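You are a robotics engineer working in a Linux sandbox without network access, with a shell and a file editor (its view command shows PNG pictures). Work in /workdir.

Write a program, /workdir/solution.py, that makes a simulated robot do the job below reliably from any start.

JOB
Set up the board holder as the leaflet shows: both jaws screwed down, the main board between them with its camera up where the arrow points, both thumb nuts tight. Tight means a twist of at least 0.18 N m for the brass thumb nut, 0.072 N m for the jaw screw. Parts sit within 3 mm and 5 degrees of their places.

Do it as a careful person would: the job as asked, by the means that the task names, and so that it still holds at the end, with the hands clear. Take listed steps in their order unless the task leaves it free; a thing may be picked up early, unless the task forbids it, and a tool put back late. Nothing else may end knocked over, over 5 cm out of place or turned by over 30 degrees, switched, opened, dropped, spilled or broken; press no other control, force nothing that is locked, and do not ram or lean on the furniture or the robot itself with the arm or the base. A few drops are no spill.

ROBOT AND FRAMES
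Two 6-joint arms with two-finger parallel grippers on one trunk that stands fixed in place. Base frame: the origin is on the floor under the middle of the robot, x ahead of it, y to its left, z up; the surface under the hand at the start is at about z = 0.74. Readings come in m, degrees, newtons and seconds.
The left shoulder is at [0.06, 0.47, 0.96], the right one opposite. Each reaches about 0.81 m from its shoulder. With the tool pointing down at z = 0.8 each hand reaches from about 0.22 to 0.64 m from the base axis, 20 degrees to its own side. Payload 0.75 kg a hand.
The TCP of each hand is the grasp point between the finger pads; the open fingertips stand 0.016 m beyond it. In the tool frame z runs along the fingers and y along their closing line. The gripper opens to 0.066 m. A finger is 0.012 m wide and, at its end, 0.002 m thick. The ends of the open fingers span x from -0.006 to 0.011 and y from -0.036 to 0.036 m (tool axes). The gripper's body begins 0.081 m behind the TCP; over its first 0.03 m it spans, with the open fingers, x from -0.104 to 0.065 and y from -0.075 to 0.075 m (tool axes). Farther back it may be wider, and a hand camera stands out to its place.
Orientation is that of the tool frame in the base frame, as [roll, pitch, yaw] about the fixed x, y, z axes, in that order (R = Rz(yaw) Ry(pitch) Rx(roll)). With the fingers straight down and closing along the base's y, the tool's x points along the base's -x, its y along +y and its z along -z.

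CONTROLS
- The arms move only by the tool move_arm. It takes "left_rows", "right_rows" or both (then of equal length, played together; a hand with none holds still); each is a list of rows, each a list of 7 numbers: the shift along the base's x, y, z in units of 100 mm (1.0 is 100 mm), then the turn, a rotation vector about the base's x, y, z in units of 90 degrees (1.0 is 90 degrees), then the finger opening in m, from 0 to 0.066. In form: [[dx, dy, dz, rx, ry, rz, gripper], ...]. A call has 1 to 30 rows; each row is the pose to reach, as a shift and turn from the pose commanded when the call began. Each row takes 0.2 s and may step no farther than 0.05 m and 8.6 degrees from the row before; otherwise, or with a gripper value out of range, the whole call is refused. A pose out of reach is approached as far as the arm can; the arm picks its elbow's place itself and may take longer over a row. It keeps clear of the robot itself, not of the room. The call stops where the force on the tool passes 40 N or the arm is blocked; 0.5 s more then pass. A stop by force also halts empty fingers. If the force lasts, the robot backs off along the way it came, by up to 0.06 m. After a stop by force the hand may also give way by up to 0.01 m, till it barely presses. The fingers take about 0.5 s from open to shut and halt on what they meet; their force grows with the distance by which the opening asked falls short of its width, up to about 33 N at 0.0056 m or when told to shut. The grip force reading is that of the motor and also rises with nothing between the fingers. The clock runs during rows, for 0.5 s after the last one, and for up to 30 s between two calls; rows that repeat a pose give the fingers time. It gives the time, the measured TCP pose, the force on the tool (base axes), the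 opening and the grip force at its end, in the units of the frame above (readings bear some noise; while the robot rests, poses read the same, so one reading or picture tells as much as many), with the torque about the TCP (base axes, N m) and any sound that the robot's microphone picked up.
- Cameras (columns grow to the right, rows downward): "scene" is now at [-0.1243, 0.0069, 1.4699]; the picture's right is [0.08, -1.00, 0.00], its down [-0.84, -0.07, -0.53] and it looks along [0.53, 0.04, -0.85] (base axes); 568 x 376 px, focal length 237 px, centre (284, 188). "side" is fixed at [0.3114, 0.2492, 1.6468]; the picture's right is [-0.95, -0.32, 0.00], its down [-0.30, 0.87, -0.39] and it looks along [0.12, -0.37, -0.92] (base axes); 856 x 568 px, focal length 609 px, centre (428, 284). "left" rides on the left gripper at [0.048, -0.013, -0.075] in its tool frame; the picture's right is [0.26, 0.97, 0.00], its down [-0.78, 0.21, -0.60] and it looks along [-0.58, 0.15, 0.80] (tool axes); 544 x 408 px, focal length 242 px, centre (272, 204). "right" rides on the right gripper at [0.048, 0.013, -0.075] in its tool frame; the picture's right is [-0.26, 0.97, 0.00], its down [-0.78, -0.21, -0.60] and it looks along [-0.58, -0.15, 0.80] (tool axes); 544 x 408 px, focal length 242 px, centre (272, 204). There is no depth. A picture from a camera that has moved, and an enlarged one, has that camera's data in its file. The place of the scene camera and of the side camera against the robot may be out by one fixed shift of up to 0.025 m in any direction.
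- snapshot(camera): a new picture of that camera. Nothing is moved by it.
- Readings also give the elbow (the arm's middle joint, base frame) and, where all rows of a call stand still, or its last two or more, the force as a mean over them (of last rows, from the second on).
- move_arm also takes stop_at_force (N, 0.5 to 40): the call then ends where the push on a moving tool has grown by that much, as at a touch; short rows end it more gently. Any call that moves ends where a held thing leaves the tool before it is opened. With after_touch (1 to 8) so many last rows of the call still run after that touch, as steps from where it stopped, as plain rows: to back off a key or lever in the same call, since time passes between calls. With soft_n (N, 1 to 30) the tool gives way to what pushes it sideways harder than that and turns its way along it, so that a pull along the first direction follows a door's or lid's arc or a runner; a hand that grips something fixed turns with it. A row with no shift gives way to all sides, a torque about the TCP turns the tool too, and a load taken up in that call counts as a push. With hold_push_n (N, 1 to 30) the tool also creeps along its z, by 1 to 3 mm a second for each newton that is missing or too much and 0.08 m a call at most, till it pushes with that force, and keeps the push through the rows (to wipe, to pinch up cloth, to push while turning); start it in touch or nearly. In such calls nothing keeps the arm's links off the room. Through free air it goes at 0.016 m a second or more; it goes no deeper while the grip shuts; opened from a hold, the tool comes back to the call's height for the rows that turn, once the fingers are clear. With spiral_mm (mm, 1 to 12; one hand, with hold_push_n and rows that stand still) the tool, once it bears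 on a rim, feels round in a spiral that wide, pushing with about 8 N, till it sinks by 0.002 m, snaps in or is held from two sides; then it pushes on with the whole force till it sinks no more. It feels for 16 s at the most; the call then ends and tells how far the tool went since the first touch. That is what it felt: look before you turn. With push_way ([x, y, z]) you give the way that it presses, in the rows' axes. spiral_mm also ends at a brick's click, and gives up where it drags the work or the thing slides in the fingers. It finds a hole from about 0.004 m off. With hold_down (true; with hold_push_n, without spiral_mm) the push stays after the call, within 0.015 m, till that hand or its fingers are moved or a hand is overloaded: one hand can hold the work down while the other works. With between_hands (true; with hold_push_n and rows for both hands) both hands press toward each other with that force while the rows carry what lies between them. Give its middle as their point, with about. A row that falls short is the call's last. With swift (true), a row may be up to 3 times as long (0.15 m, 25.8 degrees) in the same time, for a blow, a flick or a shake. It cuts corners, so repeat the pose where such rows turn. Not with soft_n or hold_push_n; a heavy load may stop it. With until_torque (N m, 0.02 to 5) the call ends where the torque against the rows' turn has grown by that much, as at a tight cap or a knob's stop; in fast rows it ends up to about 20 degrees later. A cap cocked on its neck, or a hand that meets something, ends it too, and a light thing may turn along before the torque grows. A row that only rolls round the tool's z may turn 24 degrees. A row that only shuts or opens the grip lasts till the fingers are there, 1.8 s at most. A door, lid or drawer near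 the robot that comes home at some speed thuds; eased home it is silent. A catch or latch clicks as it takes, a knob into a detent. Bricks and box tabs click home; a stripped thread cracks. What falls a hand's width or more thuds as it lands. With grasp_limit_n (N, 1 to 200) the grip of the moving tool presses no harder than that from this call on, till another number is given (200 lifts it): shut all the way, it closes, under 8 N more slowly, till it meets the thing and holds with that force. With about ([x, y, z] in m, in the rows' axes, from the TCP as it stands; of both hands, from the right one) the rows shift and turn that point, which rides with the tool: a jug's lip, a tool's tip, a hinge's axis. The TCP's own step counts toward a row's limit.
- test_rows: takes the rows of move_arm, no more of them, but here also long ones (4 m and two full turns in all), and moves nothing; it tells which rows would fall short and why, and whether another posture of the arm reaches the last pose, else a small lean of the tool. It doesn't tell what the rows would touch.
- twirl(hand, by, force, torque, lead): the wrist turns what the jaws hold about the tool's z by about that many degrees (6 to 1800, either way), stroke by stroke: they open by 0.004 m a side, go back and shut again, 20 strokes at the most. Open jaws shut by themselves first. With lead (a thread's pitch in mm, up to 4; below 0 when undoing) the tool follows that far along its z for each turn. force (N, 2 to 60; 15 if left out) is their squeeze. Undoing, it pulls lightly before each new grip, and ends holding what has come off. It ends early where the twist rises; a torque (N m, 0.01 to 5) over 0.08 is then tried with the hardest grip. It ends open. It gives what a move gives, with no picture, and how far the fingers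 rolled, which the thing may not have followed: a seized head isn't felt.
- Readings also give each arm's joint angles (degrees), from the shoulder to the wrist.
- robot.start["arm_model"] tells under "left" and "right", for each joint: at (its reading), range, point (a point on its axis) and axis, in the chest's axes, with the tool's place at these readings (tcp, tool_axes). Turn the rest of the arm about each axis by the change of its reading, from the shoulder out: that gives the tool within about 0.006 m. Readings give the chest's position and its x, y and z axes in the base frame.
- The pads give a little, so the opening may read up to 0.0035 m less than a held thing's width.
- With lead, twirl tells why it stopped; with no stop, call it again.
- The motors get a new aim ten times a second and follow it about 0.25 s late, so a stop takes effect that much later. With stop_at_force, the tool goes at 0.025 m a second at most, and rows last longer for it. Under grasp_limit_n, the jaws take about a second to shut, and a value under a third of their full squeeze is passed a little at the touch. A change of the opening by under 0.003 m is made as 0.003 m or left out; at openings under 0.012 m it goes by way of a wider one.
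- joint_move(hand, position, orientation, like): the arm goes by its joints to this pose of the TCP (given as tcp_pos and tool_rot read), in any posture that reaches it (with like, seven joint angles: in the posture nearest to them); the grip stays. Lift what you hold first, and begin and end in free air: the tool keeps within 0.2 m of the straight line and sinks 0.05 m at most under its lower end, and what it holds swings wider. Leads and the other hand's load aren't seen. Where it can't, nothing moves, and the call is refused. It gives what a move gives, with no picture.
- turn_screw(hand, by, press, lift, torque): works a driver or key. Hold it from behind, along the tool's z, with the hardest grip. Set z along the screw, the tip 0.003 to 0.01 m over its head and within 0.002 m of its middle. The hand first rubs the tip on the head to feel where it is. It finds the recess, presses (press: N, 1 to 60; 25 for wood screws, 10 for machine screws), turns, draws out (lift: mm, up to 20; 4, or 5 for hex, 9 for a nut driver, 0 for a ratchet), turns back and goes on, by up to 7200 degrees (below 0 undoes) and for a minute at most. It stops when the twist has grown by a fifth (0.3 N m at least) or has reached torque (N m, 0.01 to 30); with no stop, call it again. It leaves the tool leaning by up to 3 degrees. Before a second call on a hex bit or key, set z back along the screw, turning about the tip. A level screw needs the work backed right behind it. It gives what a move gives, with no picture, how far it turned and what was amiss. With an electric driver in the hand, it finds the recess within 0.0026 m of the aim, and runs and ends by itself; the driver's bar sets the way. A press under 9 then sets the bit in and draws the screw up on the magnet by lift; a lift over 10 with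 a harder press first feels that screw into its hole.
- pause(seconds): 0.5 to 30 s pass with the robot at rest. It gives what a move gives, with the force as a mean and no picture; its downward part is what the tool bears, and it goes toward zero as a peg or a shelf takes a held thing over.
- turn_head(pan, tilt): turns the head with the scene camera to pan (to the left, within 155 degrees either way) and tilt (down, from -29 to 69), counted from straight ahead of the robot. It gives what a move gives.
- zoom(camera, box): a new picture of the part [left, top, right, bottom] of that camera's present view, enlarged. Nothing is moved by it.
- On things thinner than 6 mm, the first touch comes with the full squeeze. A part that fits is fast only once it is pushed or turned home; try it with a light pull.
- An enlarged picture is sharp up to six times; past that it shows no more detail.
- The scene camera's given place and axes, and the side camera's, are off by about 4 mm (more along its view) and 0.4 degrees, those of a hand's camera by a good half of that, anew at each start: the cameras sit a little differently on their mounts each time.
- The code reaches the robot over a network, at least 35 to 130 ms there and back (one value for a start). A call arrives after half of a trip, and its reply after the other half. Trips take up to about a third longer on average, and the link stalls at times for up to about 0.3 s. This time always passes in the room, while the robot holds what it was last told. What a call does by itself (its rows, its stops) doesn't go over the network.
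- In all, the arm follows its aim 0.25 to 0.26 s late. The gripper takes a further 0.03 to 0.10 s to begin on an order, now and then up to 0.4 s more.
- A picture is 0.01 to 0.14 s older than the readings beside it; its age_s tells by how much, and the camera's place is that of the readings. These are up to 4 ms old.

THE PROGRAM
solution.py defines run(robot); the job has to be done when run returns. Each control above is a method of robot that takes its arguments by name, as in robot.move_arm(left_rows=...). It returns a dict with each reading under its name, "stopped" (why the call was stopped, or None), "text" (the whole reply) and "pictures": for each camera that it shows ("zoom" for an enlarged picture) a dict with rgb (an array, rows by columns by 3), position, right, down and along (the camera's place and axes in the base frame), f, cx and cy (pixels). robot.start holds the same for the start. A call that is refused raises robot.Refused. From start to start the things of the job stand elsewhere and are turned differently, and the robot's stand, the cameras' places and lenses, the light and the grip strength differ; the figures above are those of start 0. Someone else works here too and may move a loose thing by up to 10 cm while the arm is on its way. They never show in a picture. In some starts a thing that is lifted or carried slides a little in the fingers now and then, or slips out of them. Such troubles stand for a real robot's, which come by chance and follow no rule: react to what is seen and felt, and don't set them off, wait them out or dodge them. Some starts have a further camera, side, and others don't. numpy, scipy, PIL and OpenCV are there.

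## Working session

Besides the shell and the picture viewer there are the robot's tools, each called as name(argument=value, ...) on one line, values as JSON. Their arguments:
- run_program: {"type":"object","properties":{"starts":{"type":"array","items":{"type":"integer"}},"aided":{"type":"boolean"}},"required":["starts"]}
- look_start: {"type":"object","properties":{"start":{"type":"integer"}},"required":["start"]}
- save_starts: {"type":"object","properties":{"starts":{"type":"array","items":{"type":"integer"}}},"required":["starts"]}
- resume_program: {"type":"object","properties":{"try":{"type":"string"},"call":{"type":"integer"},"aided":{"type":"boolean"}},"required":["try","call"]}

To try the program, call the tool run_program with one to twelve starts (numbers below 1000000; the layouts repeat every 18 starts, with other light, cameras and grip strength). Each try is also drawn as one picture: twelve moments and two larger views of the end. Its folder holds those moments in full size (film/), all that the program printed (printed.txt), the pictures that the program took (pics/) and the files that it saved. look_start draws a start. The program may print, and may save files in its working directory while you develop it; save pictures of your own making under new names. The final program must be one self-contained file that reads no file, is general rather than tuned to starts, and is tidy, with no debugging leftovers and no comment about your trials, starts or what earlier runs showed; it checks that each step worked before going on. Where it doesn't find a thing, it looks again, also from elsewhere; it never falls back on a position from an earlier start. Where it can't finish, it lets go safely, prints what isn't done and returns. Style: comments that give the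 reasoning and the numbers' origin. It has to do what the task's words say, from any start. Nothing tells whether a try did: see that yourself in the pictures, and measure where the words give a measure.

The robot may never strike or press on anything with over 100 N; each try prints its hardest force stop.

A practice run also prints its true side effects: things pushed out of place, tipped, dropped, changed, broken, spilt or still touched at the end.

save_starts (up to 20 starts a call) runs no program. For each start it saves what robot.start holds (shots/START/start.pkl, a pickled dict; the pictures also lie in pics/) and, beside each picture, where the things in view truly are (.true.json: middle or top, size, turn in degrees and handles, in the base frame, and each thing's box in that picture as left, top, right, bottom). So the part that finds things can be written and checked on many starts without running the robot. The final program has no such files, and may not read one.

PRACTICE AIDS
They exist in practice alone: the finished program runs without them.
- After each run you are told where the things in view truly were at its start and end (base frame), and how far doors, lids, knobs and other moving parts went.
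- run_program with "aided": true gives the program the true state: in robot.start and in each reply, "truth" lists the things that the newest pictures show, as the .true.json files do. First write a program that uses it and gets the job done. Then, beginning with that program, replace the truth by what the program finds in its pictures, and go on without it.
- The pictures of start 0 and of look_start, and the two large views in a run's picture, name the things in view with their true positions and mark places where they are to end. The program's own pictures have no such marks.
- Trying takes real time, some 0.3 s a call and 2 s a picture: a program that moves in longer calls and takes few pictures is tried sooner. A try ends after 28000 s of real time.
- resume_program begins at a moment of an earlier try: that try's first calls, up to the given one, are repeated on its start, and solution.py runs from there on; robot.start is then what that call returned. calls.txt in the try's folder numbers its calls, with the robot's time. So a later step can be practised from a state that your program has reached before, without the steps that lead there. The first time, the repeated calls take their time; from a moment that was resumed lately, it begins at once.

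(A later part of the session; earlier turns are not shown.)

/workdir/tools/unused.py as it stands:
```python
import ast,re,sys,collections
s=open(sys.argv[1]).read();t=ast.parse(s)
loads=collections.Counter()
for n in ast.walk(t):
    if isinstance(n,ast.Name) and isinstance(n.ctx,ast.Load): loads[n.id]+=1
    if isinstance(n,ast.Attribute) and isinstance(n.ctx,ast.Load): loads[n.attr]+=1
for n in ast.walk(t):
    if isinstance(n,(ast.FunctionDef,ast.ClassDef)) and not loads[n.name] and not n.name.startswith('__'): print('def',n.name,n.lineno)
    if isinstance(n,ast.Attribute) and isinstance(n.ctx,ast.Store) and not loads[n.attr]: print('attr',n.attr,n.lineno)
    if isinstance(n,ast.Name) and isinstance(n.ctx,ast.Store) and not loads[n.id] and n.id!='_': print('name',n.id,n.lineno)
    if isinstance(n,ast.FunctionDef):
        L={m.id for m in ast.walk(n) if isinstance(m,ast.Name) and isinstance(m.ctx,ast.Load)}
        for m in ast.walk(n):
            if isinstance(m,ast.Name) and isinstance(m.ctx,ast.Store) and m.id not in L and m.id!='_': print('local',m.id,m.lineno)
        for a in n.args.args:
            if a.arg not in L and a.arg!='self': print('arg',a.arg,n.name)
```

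run_program(starts=[169,170,172,175,177,178])

```text
start 169: the program ran to its end; ended at 2935 s after 2340 calls; force stops 0; side effects: none; picture: runs/150_start169/film.png
truly, at the start (base frame, m): blue holder jaw middle [0.66, 0.125, 0.748], turned -74.0 degrees; blue holder jaw middle [0.531, -0.299, 0.748], turned 13.0 degrees; green main board middle [0.373, -0.074, 0.753], turned -78.0 degrees; jaw screw middle [0.47, 0.155, 0.755], turned -90.0 degrees; jaw screw middle [0.47, 0.119, 0.755], turned -90.0 degrees; brass thumb nut middle [0.404, -0.184, 0.746], turned 166.0 degrees; brass thumb nut middle [0.555, -0.376, 0.746], turned -113.0 degrees; stubby screwdriver middle [0.438, 0.225, 0.756], turned -121.0 degrees
truly, at the end (base frame, m): blue holder jaw middle [0.535, -0.009, 0.762], turned 90.0 degrees; blue holder jaw middle [0.535, -0.147, 0.762], turned -90.0 degrees; green main board middle [0.535, -0.078, 0.768], turned -90.0 degrees; jaw screw middle [0.535, 0.01, 0.759], turned 127.0 degrees; jaw screw middle [0.535, -0.166, 0.759], turned -118.0 degrees; brass thumb nut middle [0.535, -0.018, 0.773], turned -36.0 degrees; brass thumb nut middle [0.535, -0.138, 0.773], turned -105.0 degrees; stubby screwdriver middle [0.439, 0.222, 0.756], turned -121.0 degrees; yellow screwdriver middle [0.417, -0.785, 0.81], turned 137.0 degrees
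The screw: it isn't to be seen in its place.
A jaw has come off its place and is fitted again.
A screw is tight, at 0.38 N m.
A screw is tight, at 0.36 N m.
A thumb nut is tight, at 0.35 N m.
A thumb nut is tight, at 0.45 N m.

start 170: the program ran to its end; ended at 2283 s after 1719 calls; force stops 0; side effects: none; picture: runs/150_start170/film.png
truly, at the start (base frame, m): blue holder jaw middle [0.426, 0.185, 0.748], turned -176.0 degrees; blue holder jaw middle [0.476, -0.284, 0.748], turned -30.0 degrees; green main board middle [0.317, -0.036, 0.742], turned -59.0 degrees; jaw screw middle [0.37, 0.155, 0.755], turned -90.0 degrees; jaw screw middle [0.37, 0.119, 0.755], turned -90.0 degrees; brass thumb nut middle [0.328, -0.216, 0.746], turned -89.0 degrees; brass thumb nut middle [0.42, -0.377, 0.746], turned -143.0 degrees; stubby screwdriver middle [0.308, 0.086, 0.756], turned -65.0 degrees
truly, at the end (base frame, m): blue holder jaw middle [0.435, -0.009, 0.762], turned 90.0 degrees; blue holder jaw middle [0.435, -0.147, 0.762], turned -90.0 degrees; green main board middle [0.435, -0.078, 0.768], turned -91.0 degrees; jaw screw middle [0.435, 0.01, 0.759], turned 40.0 degrees; jaw screw middle [0.435, -0.166, 0.759], turned 116.0 degrees; brass thumb nut middle [0.435, -0.018, 0.773], turned 38.0 degrees; brass thumb nut middle [0.435, -0.138, 0.773], turned -152.0 degrees; stubby screwdriver middle [0.308, 0.088, 0.756], turned -65.0 degrees; yellow screwdriver middle [0.317, -0.785, 0.81], turned 137.0 degrees
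A screw is tight, at 0.38 N m.
A screw is tight, at 0.28 N m.
A thumb nut is tight, at 0.42 N m.
A thumb nut is tight, at 0.36 N m.

start 172: the program ran to its end; ended at 2307 s after 1788 calls; force stops 1, the hardest at 40 N; side effects: none; picture: runs/150_start172/film.png
truly, at the start (base frame, m): blue holder jaw middle [0.469, 0.178, 0.748], turned -173.0 degrees; blue holder jaw middle [0.293, -0.135, 0.748], turned 95.0 degrees; green main board middle [0.268, -0.024, 0.753], turned -103.0 degrees; jaw screw middle [0.37, 0.205, 0.755], turned -90.0 degrees; jaw screw middle [0.37, 0.169, 0.755], turned -90.0 degrees; brass thumb nut middle [0.437, -0.201, 0.746], turned 13.0 degrees; brass thumb nut middle [0.365, -0.284, 0.746], turned -54.0 degrees; stubby screwdriver middle [0.3, 0.132, 0.756], turned -91.0 degrees; leaflet middle [0.649, -0.018, 0.873], turned -82.0 degrees
truly, at the end (base frame, m): blue holder jaw middle [0.435, 0.042, 0.762], turned 91.0 degrees; blue holder jaw middle [0.435, -0.097, 0.762], turned -90.0 degrees; green main board middle [0.435, -0.027, 0.768], turned -90.0 degrees; jaw screw middle [0.435, -0.115, 0.759], turned 1.0 degrees; jaw screw middle [0.435, 0.06, 0.759], turned -170.0 degrees; brass thumb nut middle [0.435, 0.032, 0.773], turned 166.0 degrees; brass thumb nut middle [0.435, -0.087, 0.773], turned 46.0 degrees; stubby screwdriver middle [0.297, 0.134, 0.756], turned -91.0 degrees; yellow screwdriver middle [0.318, -0.735, 0.81], turned 137.0 degrees
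The screw: the left arm was stopped: stopped in row 1 (left hand): the force on the tool passed its limit at 40 N (the readings are from after the stop); the commanded pose is now the measured one.
A screw is tight, at 0.43 N m.
A screw is tight, at 0.34 N m.
The thumb nut: it slipped out of the fingers.
The thumb nut: it slipped out of the fingers.
A thumb nut is tight, at 0.41 N m.
A thumb nut is tight, at 0.34 N m.

start 175: the program ran to its end; ended at 2564 s after 2122 calls; force stops 1, the hardest at 40 N; side effects: none; picture: runs/150_start175/film.png
truly, at the start (base frame, m): blue holder jaw middle [0.575, 0.187, 0.748], turned 153.0 degrees; blue holder jaw middle [0.563, -0.212, 0.748], turned 18.0 degrees; green main board middle [0.439, -0.132, 0.742], turned -72.0 degrees; jaw screw middle [0.47, 0.205, 0.755], turned -90.0 degrees; jaw screw middle [0.47, 0.169, 0.755], turned -90.0 degrees; brass thumb nut middle [0.345, -0.139, 0.746], turned 148.0 degrees; brass thumb nut middle [0.559, -0.286, 0.746], turned -97.0 degrees; yellow screwdriver middle [0.417, -0.735, 0.81], turned 137.0 degrees; stubby screwdriver middle [0.415, 0.107, 0.756], turned -68.0 degrees; green back cover middle [0.535, -0.923, 0.766], turned -90.0 degrees
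truly, at the end (base frame, m): blue holder jaw middle [0.535, 0.041, 0.762], turned 90.0 degrees; blue holder jaw middle [0.535, -0.096, 0.762], turned -89.0 degrees; green main board middle [0.535, -0.027, 0.768], turned -90.0 degrees; jaw screw middle [0.535, -0.116, 0.759], turned 68.0 degrees; jaw screw middle [0.535, 0.06, 0.759], turned -40.0 degrees; brass thumb nut middle [0.535, 0.032, 0.773], turned 123.0 degrees; brass thumb nut middle [0.535, -0.088, 0.773], turned -140.0 degrees; stubby screwdriver middle [0.418, 0.107, 0.756], turned -68.0 degrees; yellow screwdriver middle [0.417, -0.735, 0.81], turned 137.0 degrees
The turning of the screw: the right arm was stopped: stopped in row 3 (right hand): the held thing left the tool; the commanded pose is now the measured one.
The turning of the screw: the right arm was stopped: stopped in row 3 (right hand): the held thing left the tool; the commanded pose is now the measured one.
A screw is tight, at 0.37 N m.
A screw is tight, at 0.39 N m.
The board: it isn't where it was.
A thumb nut is tight, at 0.33 N m.
A thumb nut is tight, at 0.36 N m.

start 177: the program ran to its end; ended at 3263 s after 2822 calls; force stops 2, the hardest at 40 N; side effects: none; picture: runs/150_start177/film.png
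truly, at the start (base frame, m): blue holder jaw middle [0.625, 0.121, 0.748], turned -156.0 degrees; blue holder jaw middle [0.59, -0.319, 0.748], turned -2.0 degrees; green main board middle [0.453, -0.169, 0.742], turned -121.0 degrees; jaw screw middle [0.52, 0.155, 0.755], turned -90.0 degrees; jaw screw middle [0.52, 0.119, 0.755], turned -90.0 degrees; brass thumb nut middle [0.46, -0.258, 0.746], turned -113.0 degrees; brass thumb nut middle [0.393, -0.279, 0.746], turned -65.0 degrees; stubby screwdriver middle [0.437, 0.108, 0.756], turned -98.0 degrees
truly, at the end (base frame, m): blue holder jaw middle [0.585, -0.008, 0.762], turned 91.0 degrees; blue holder jaw middle [0.585, -0.147, 0.762], turned -90.0 degrees; green main board middle [0.585, -0.078, 0.768], turned -90.0 degrees; jaw screw middle [0.585, 0.01, 0.759], turned -49.0 degrees; jaw screw middle [0.585, -0.166, 0.759], turned 104.0 degrees; brass thumb nut middle [0.585, -0.018, 0.773], turned 65.0 degrees; brass thumb nut middle [0.585, -0.138, 0.773], turned 81.0 degrees; stubby screwdriver middle [0.434, 0.107, 0.756], turned -98.0 degrees
The turning of the screw: the left arm was stopped: stopped in row 1 (left hand): the force on the tool passed its limit at 40 N (the readings are from after the stop); the commanded pose is now the measured one.
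A screw is tight, at 0.38 N m.
A screw is tight, at 0.42 N m.
A thumb nut is tight, at 0.34 N m.
A thumb nut is tight, at 0.46 N m.

start 178: the program ran to its end; ended at 2516 s after 2056 calls; force stops 0; side effects: none; picture: runs/150_start178/film.png
truly, at the start (base frame, m): blue holder jaw middle [0.584, 0.278, 0.748], turned -176.0 degrees; blue holder jaw middle [0.599, -0.121, 0.748], turned 16.0 degrees; green main board middle [0.325, -0.026, 0.742], turned -100.0 degrees; jaw screw middle [0.42, 0.305, 0.755], turned -90.0 degrees; jaw screw middle [0.42, 0.269, 0.755], turned -90.0 degrees; brass thumb nut middle [0.314, -0.113, 0.746], turned -106.0 degrees; brass thumb nut middle [0.412, -0.202, 0.746], turned -55.0 degrees; stubby screwdriver middle [0.309, 0.194, 0.756], turned -61.0 degrees
truly, at the end (base frame, m): blue holder jaw middle [0.485, 0.141, 0.762], turned 90.0 degrees; blue holder jaw middle [0.485, 0.004, 0.762], turned -90.0 degrees; green main board middle [0.485, 0.073, 0.768], turned -90.0 degrees; jaw screw middle [0.485, -0.016, 0.759], turned -43.0 degrees; jaw screw middle [0.485, 0.16, 0.759], turned 171.0 degrees; brass thumb nut middle [0.485, 0.132, 0.773], turned -114.0 degrees; brass thumb nut middle [0.485, 0.012, 0.773], turned 155.0 degrees; yellow screwdriver middle [0.367, -0.635, 0.81], turned 137.0 degrees; stubby screwdriver middle [0.306, 0.195, 0.756], turned -61.0 degrees
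The jaw: it slipped out of the fingers.
The driver's work: it slipped out of the fingers.
A screw is tight, at 0.35 N m.
A screw is tight, at 0.42 N m.
The board: it sits askew.
A thumb nut is tight, at 0.46 N m.
The thumb nut: it isn't where it was.
A thumb nut is tight, at 0.36 N m.
```

View /workdir/runs/150_start169/film.png

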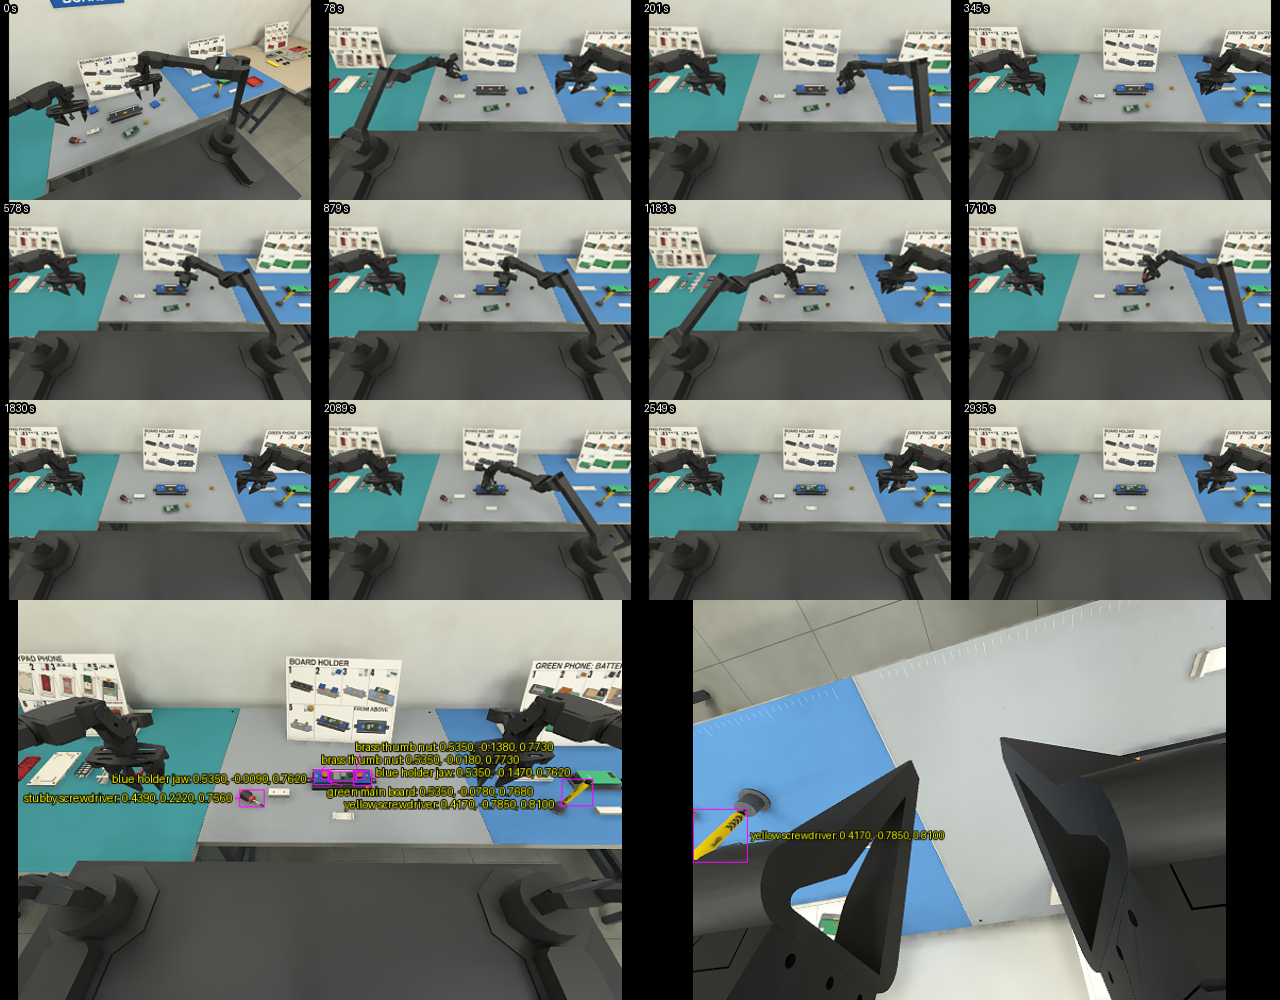

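```bash
cd /workdir && ls runs/150_start169 runs/150_start169/film | head -40; cat runs/150_start169/printed.txt | head -20; tail -3 runs/150_start169/calls.txt | cut -c1-250
```

```text
runs/150_start169:
calls.txt
film
film.png
pics
printed.txt
solution.py

runs/150_start169/film:
00_0s.png
01_78s.png
02_201s.png
03_345s.png
04_578s.png
05_879s.png
06_1183s.png
07_1710s.png
08_1830s.png
09_2089s.png
10_2549s.png
11_2935s.png
The screw: it isn't to be seen in its place.
A jaw has come off its place and is fitted again.
A screw is tight, at 0.38 N m.
A screw is tight, at 0.36 N m.
A thumb nut is tight, at 0.35 N m.
A thumb nut is tight, at 0.45 N m.
2338 2929.5 s snapshot
2339 2929.7 s zoom
2340 2935.3 s move_arm
```

```bash
cd /workdir && for s in 169 170 172 175 177 178; do ls runs/150_start$s/pics/*.png | tail -4; done; cat tools/mont.py
```

```text
runs/150_start169/pics/932_left.png
runs/150_start169/pics/933_zoom.png
runs/150_start169/pics/987_left.png
runs/150_start169/pics/988_zoom.png
runs/150_start170/pics/983_right.png
runs/150_start170/pics/984_zoom.png
runs/150_start170/pics/994_right.png
runs/150_start170/pics/995_zoom.png
runs/150_start172/pics/978_left.png
runs/150_start172/pics/979_zoom.png
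runs/150_start172/pics/985_left.png
runs/150_start172/pics/986_zoom.png
runs/150_start175/pics/980_zoom.png
runs/150_start175/pics/983_zoom.png
runs/150_start175/pics/985_zoom.png
runs/150_start175/pics/998_left.png
runs/150_start177/pics/925_left.png
runs/150_start177/pics/926_zoom.png
runs/150_start177/pics/969_left.png
runs/150_start177/pics/970_zoom.png
runs/150_start178/pics/996_zoom.png
runs/150_start178/pics/997_zoom.png
runs/150_start178/pics/998_zoom.png
runs/150_start178/pics/999_zoom.png
#!/usr/bin/env python3
"""mont.py out cols scale files..."""
import sys
from PIL import Image, ImageDraw
out,cols,sc=sys.argv[1],int(sys.argv[2]),float(sys.argv[3])
fs=sys.argv[4:]
ims=[Image.open(f).convert('RGB') for f in fs]
ims=[i.resize((int(i.width*sc),int(i.height*sc)),Image.LANCZOS) for i in ims]
w=max(i.width for i in ims);h=max(i.height for i in ims)
m=Image.new('RGB',(w*cols,h*((len(ims)+cols-1)//cols)))
for k,(i,f) in enumerate(zip(ims,fs)):
    ImageDraw.Draw(i).text((3,3),'/'.join(f.split('/')[-3:]),fill=(255,255,0))
    m.paste(i,((k%cols)*w,(k//cols)*h))
m.save(out)
```

```bash
cd /workdir && rm -f /tmp/a.png; fs=""; for s in 169 170 172 175 177 178; do f=$(ls runs/150_start$s/pics/ | grep zoom.png | sort -n | tail -1); fs="$fs runs/150_start$s/pics/$f"; done; echo $fs; python tools/mont.py /tmp/a.png 3 0.75 $fs
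```

```text
runs/150_start169/pics/2406_zoom.png runs/150_start170/pics/1783_zoom.png runs/150_start172/pics/1851_zoom.png runs/150_start175/pics/2189_zoom.png runs/150_start177/pics/2890_zoom.png runs/150_start178/pics/2118_zoom.png
```

View /tmp/a.png

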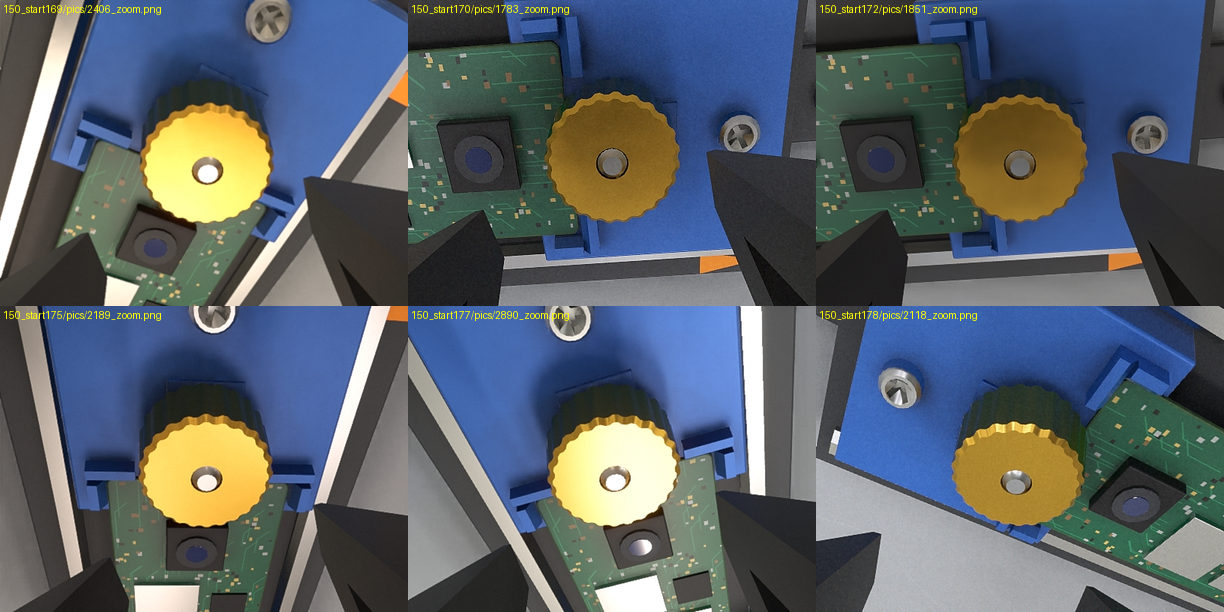

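run_program(starts=[201,184,203,191,194,215])

```text
start 201: the program ran to its end; ended at 2786 s after 2279 calls; force stops 0; side effects: none; picture: runs/151_start201/film.png
truly, at the start (base frame, m): blue holder jaw middle [0.68, 0.22, 0.748], turned -173.0 degrees; blue holder jaw middle [0.567, -0.173, 0.748], turned 8.0 degrees; green main board middle [0.34, 0.035, 0.742], turned -87.0 degrees; jaw screw middle [0.47, 0.255, 0.755], turned -90.0 degrees; jaw screw middle [0.47, 0.219, 0.755], turned -90.0 degrees; brass thumb nut middle [0.384, -0.058, 0.746], turned 87.0 degrees; brass thumb nut middle [0.331, -0.143, 0.746], turned -77.0 degrees; stubby screwdriver middle [0.359, 0.159, 0.756], turned -71.0 degrees
truly, at the end (base frame, m): blue holder jaw middle [0.535, 0.091, 0.762], turned 90.0 degrees; blue holder jaw middle [0.535, -0.046, 0.762], turned -89.0 degrees; green main board middle [0.535, 0.023, 0.768], turned -90.0 degrees; jaw screw middle [0.535, -0.065, 0.759], turned 5.0 degrees; jaw screw middle [0.535, 0.11, 0.759], turned -109.0 degrees; brass thumb nut middle [0.535, 0.082, 0.773], turned 107.0 degrees; brass thumb nut middle [0.535, -0.037, 0.773], turned 113.0 degrees; stubby screwdriver middle [0.358, 0.157, 0.756], turned -72.0 degrees; yellow screwdriver middle [0.418, -0.685, 0.81], turned 137.0 degrees
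A screw is tight, at 0.38 N m.
A screw is tight, at 0.46 N m.
The board: it isn't where it was.
A thumb nut is tight, at 0.40 N m.
A thumb nut is tight, at 0.37 N m.

start 184: the program ran to its end; ended at 2445 s after 1887 calls; force stops 0; side effects: none; picture: runs/151_start184/film.png
truly, at the start (base frame, m): blue holder jaw middle [0.537, 0.067, 0.748], turned 151.0 degrees; blue holder jaw middle [0.572, -0.363, 0.748], turned -98.0 degrees; green main board middle [0.357, -0.095, 0.75], turned -119.0 degrees; jaw screw middle [0.47, 0.105, 0.755], turned -90.0 degrees; jaw screw middle [0.47, 0.069, 0.755], turned -90.0 degrees; brass thumb nut middle [0.43, -0.317, 0.746], turned -144.0 degrees; brass thumb nut middle [0.412, -0.372, 0.746], turned -104.0 degrees; stubby screwdriver middle [0.339, 0.062, 0.756], turned -82.0 degrees
truly, at the end (base frame, m): blue holder jaw middle [0.535, -0.058, 0.762], turned 91.0 degrees; blue holder jaw middle [0.535, -0.197, 0.762], turned -90.0 degrees; green main board middle [0.535, -0.128, 0.768], turned -90.0 degrees; jaw screw middle [0.535, -0.04, 0.759], turned 157.0 degrees; jaw screw middle [0.535, -0.216, 0.759], turned -17.0 degrees; brass thumb nut middle [0.535, -0.068, 0.773], turned 58.0 degrees; brass thumb nut middle [0.535, -0.188, 0.773], turned -127.0 degrees; stubby screwdriver middle [0.341, 0.063, 0.756], turned -82.0 degrees
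A screw is tight, at 0.37 N m.
A screw is tight, at 0.37 N m.
A thumb nut is tight, at 0.36 N m.
A thumb nut is tight, at 0.38 N m.

start 203: the program ran to its end; ended at 2785 s after 2276 calls; force stops 0; side effects: none; picture: runs/151_start203/film.png
truly, at the start (base frame, m): blue holder jaw middle [0.542, 0.242, 0.748], turned -167.0 degrees; blue holder jaw middle [0.634, -0.196, 0.748], turned -24.0 degrees; green main board middle [0.445, -0.117, 0.742], turned -64.0 degrees; jaw screw middle [0.47, 0.255, 0.755], turned -90.0 degrees; jaw screw middle [0.47, 0.219, 0.755], turned -90.0 degrees; brass thumb nut middle [0.56, -0.134, 0.746], turned -90.0 degrees; brass thumb nut middle [0.531, -0.243, 0.746], turned -114.0 degrees; stubby screwdriver middle [0.368, 0.276, 0.756], turned -113.0 degrees
truly, at the end (base frame, m): blue holder jaw middle [0.535, 0.092, 0.762], turned 90.0 degrees; blue holder jaw middle [0.535, -0.046, 0.762], turned -90.0 degrees; green main board middle [0.535, 0.023, 0.768], turned -91.0 degrees; jaw screw middle [0.535, -0.065, 0.759], turned 31.0 degrees; jaw screw middle [0.535, 0.11, 0.759], turned 167.0 degrees; brass thumb nut middle [0.535, 0.082, 0.773], turned 12.0 degrees; brass thumb nut middle [0.535, -0.037, 0.773], turned 8.0 degrees; stubby screwdriver middle [0.362, 0.279, 0.756], turned -116.0 degrees; yellow screwdriver middle [0.418, -0.685, 0.81], turned 137.0 degrees
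A screw is tight, at 0.34 N m.
A screw is tight, at 0.31 N m.
The driver's return: it slipped out of the fingers.
A thumb nut is tight, at 0.36 N m.
A thumb nut is tight, at 0.35 N m.

start 191: the program ran to its end; ended at 3224 s after 2678 calls; force stops 1, the hardest at 43 N; side effects: none; picture: runs/151_start191/film.png
truly, at the start (base frame, m): blue holder jaw middle [0.588, 0.125, 0.748], turned -94.0 degrees; blue holder jaw middle [0.637, -0.33, 0.748], turned -6.0 degrees; green main board middle [0.41, -0.015, 0.748], turned -108.0 degrees; jaw screw middle [0.504, 0.086, 0.743], turned -147.0 degrees; jaw screw middle [0.52, 0.119, 0.755], turned -90.0 degrees; brass thumb nut middle [0.531, -0.25, 0.746], turned -55.0 degrees; brass thumb nut middle [0.467, -0.237, 0.746], turned -107.0 degrees; stubby screwdriver middle [0.438, 0.161, 0.756], turned -67.0 degrees
truly, at the end (base frame, m): blue holder jaw middle [0.585, -0.008, 0.762], turned 90.0 degrees; blue holder jaw middle [0.585, -0.146, 0.762], turned -90.0 degrees; green main board middle [0.585, -0.077, 0.768], turned -90.0 degrees; jaw screw middle [0.585, 0.01, 0.759], turned -154.0 degrees; jaw screw middle [0.585, -0.166, 0.759], turned 123.0 degrees; brass thumb nut middle [0.585, -0.137, 0.773], turned 58.0 degrees; brass thumb nut middle [0.585, -0.018, 0.773], turned 127.0 degrees; stubby screwdriver middle [0.437, 0.16, 0.756], turned -66.0 degrees; yellow screwdriver middle [0.468, -0.785, 0.81], turned 137.0 degrees
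The turning of the screw: the left arm was stopped: stopped in row 1 (left hand): the force on the tool passed its limit at 43 N (the readings are from after the stop); the commanded pose is now the measured one.
A screw is tight, at 0.36 N m.
A screw is tight, at 0.37 N m.
A thumb nut is tight, at 0.36 N m.
A thumb nut is tight, at 0.43 N m.
The turning of the thumb nut: it is stuck short of its seat.
A thumb nut is tight, at 0.36 N m.

start 194: the program ran to its end; ended at 2634 s after 2189 calls; force stops 0; side effects: none; picture: runs/151_start194/film.png
truly, at the start (base frame, m): blue holder jaw middle [0.543, 0.156, 0.748], turned 21.0 degrees; blue holder jaw middle [0.545, -0.291, 0.748], turned -19.0 degrees; green main board middle [0.385, -0.151, 0.748], turned -89.0 degrees; jaw screw middle [0.47, 0.155, 0.755], turned -90.0 degrees; jaw screw middle [0.453, 0.043, 0.743], turned 9.0 degrees; brass thumb nut middle [0.467, -0.216, 0.746], turned -99.0 degrees; brass thumb nut middle [0.562, -0.374, 0.746], turned -98.0 degrees; stubby screwdriver middle [0.374, 0.051, 0.756], turned -69.0 degrees
truly, at the end (base frame, m): blue holder jaw middle [0.535, -0.008, 0.762], turned 90.0 degrees; blue holder jaw middle [0.535, -0.147, 0.762], turned -91.0 degrees; green main board middle [0.535, -0.078, 0.768], turned -90.0 degrees; jaw screw middle [0.535, -0.166, 0.759], turned 2.0 degrees; jaw screw middle [0.535, 0.01, 0.759], turned 86.0 degrees; brass thumb nut middle [0.535, -0.018, 0.773], turned 6.0 degrees; brass thumb nut middle [0.535, -0.138, 0.773], turned -83.0 degrees; stubby screwdriver middle [0.375, 0.052, 0.756], turned -69.0 degrees; yellow screwdriver middle [0.417, -0.785, 0.81], turned 137.0 degrees
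A screw is tight, at 0.34 N m.
A screw is tight, at 0.41 N m.
The driver's return: it isn't where it was.
A thumb nut is tight, at 0.46 N m.
The thumb nut: it slipped out of the fingers.
A thumb nut is tight, at 0.52 N m.

start 215: the program ran to its end; ended at 2455 s after 2028 calls; force stops 1, the hardest at 40 N; side effects: none; picture: runs/151_start215/film.png
truly, at the start (base frame, m): blue holder jaw middle [0.615, 0.273, 0.748], turned -152.0 degrees; blue holder jaw middle [0.521, -0.182, 0.748], turned -7.0 degrees; green main board middle [0.343, 0.013, 0.748], turned -101.0 degrees; jaw screw middle [0.47, 0.255, 0.755], turned -90.0 degrees; jaw screw middle [0.47, 0.219, 0.755], turned -90.0 degrees; brass thumb nut middle [0.397, -0.116, 0.746], turned -72.0 degrees; brass thumb nut middle [0.433, -0.221, 0.746], turned -104.0 degrees; stubby screwdriver middle [0.342, 0.172, 0.756], turned -72.0 degrees
truly, at the end (base frame, m): blue holder jaw middle [0.535, 0.091, 0.762], turned 90.0 degrees; blue holder jaw middle [0.535, -0.046, 0.762], turned -90.0 degrees; green main board middle [0.535, 0.023, 0.768], turned -90.0 degrees; jaw screw middle [0.535, -0.065, 0.759], turned 9.0 degrees; jaw screw middle [0.535, 0.11, 0.759], turned -89.0 degrees; brass thumb nut middle [0.535, 0.082, 0.773], turned -167.0 degrees; brass thumb nut middle [0.535, -0.037, 0.773], turned 122.0 degrees; stubby screwdriver middle [0.34, 0.171, 0.756], turned -72.0 degrees; yellow screwdriver middle [0.418, -0.685, 0.81], turned 137.0 degrees
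The jaw: it isn't where it was.
A screw is tight, at 0.33 N m.
A screw is tight, at 0.37 N m.
The thumb nut: it slipped out of the fingers.
A thumb nut is tight, at 0.49 N m.
A thumb nut is tight, at 0.40 N m.
```

```bash
cd /workdir; rm -f /tmp/a.png; fs=""; for s in 201 184 203 191 194 215; do f=$(ls runs/151_start$s/pics/ | grep zoom.png | sort -n | tail -1); fs="$fs runs/151_start$s/pics/$f"; done; python tools/mont.py /tmp/a.png 3 0.75 $fs
for d in runs/149_* runs/150_* runs/151_*; do cmp -s $d/solution.py solution.py && s=same || s=DIFF; echo "$(basename $d) $s slips=$(grep -c -E 'slipped|left the tool' $d/printed.txt) moved=$(grep -c "isn't where" $d/printed.txt) tight=$(grep -c 'is tight' $d/printed.txt) notdone=$(grep -c -i 'not done' $d/printed.txt)"; done
cat runs/149_*/printed.txt runs/150_*/printed.txt runs/151_*/printed.txt | grep 'is tight' | awk '{k=$2; v=$(NF-2); if(!(k in lo)||v<lo[k])lo[k]=v; if(v>hi[k])hi[k]=v} END{for(k in lo)print k,lo[k],hi[k]}'
echo; grep -n -E "^(import|from) " solution.py; grep -n -i -E "open\(|pickle|truth|#dbg|trial|earlier run|start [0-9]|np\.load|imread" solution.py; awk 'length>120' solution.py | wc -l; python tools/unused.py solution.py; grep -n -i "tight" solution.py | head -40
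```

```text
149_start168 same slips=3 moved=0 tight=6 notdone=0
149_start171 same slips=1 moved=0 tight=4 notdone=0
149_start174 same slips=0 moved=2 tight=4 notdone=0
149_start180 same slips=0 moved=0 tight=4 notdone=0
149_start181 same slips=0 moved=0 tight=4 notdone=0
149_start218 same slips=1 moved=1 tight=4 notdone=0
150_start169 same slips=0 moved=0 tight=4 notdone=0
150_start170 same slips=0 moved=0 tight=4 notdone=0
150_start172 same slips=2 moved=0 tight=4 notdone=0
150_start175 same slips=2 moved=1 tight=4 notdone=0
150_start177 same slips=0 moved=0 tight=4 notdone=0
150_start178 same slips=2 moved=1 tight=4 notdone=0
151_start184 same slips=0 moved=0 tight=4 notdone=0
151_start191 same slips=0 moved=0 tight=5 notdone=0
151_start194 same slips=1 moved=1 tight=4 notdone=0
151_start201 same slips=0 moved=1 tight=4 notdone=0
151_start203 same slips=1 moved=0 tight=4 notdone=0
151_start215 same slips=1 moved=1 tight=4 notdone=0
thumb 0.33 0.52
screw 0.28 0.49

10:import functools
11:import itertools
13:import cv2
14:import numpy as np
15:from scipy.spatial import ConvexHull
16:from scipy.spatial.transform import Rotation
0
2:and is tightened with the driver, the board goes between the brackets, and the thumb nuts are tightened.
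1910:    """Runs a screw or a thumb nut down its thread by strokes of the fingers, and tightens the nut."""
2025:    def make_tight(self):
2033:                print("A thumb nut is tight, at %.2f N m." % self.twist)
2035:        raise Trouble("it can't be felt to be tight")
2044:    def tighten(self):
2051:        self.make_tight() if self.nut else self.snug()
2058:    """Tightens a screw with the driver that a hand holds, by swinging the hand round the driver's axis."""
2092:        """Turns step by step, pressing with 8 N, and tells whether the screw got tight. Its twist grows
2122:    def tighten(self):
2132:            tight = not misses and self.stroke()
2134:            if tight:
2135:                print("A screw is tight, at %.2f N m." % self.twist)
2137:        raise Trouble("the screw can't be felt to be tight")
2304:            return Driving(self, arm, to).tighten()
2350:    def tighten(self, thing):
2352:            Turning(self, thing).tighten()
2361:            self.persist("turning of the " + shape.name, lambda: self.tighten(thing), 5)
```

View /tmp/a.png

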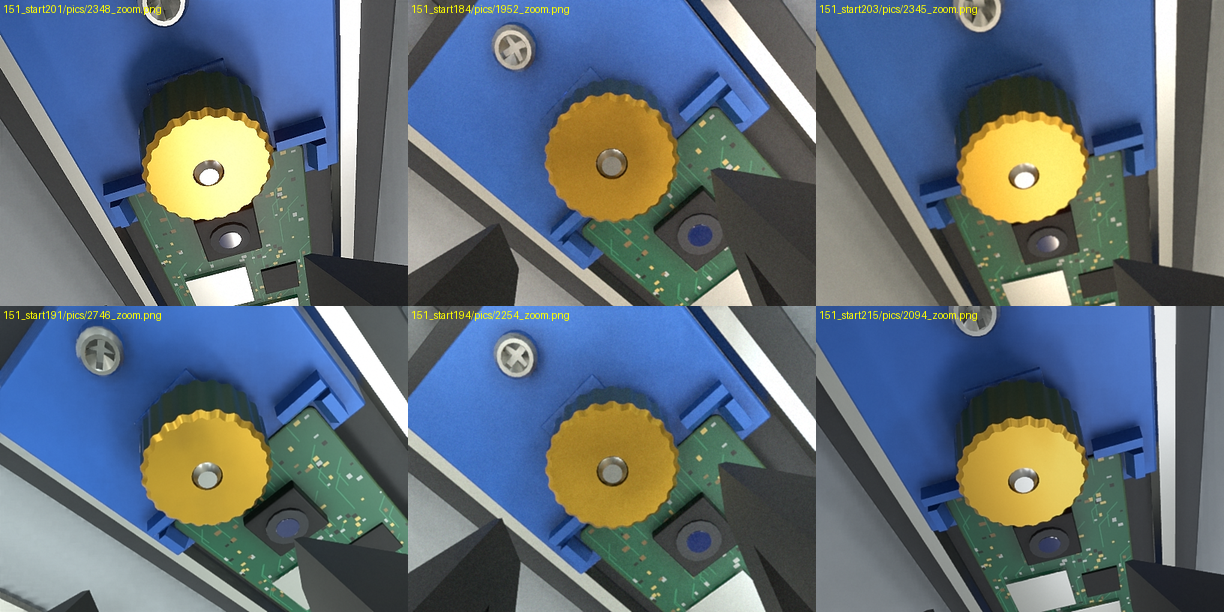

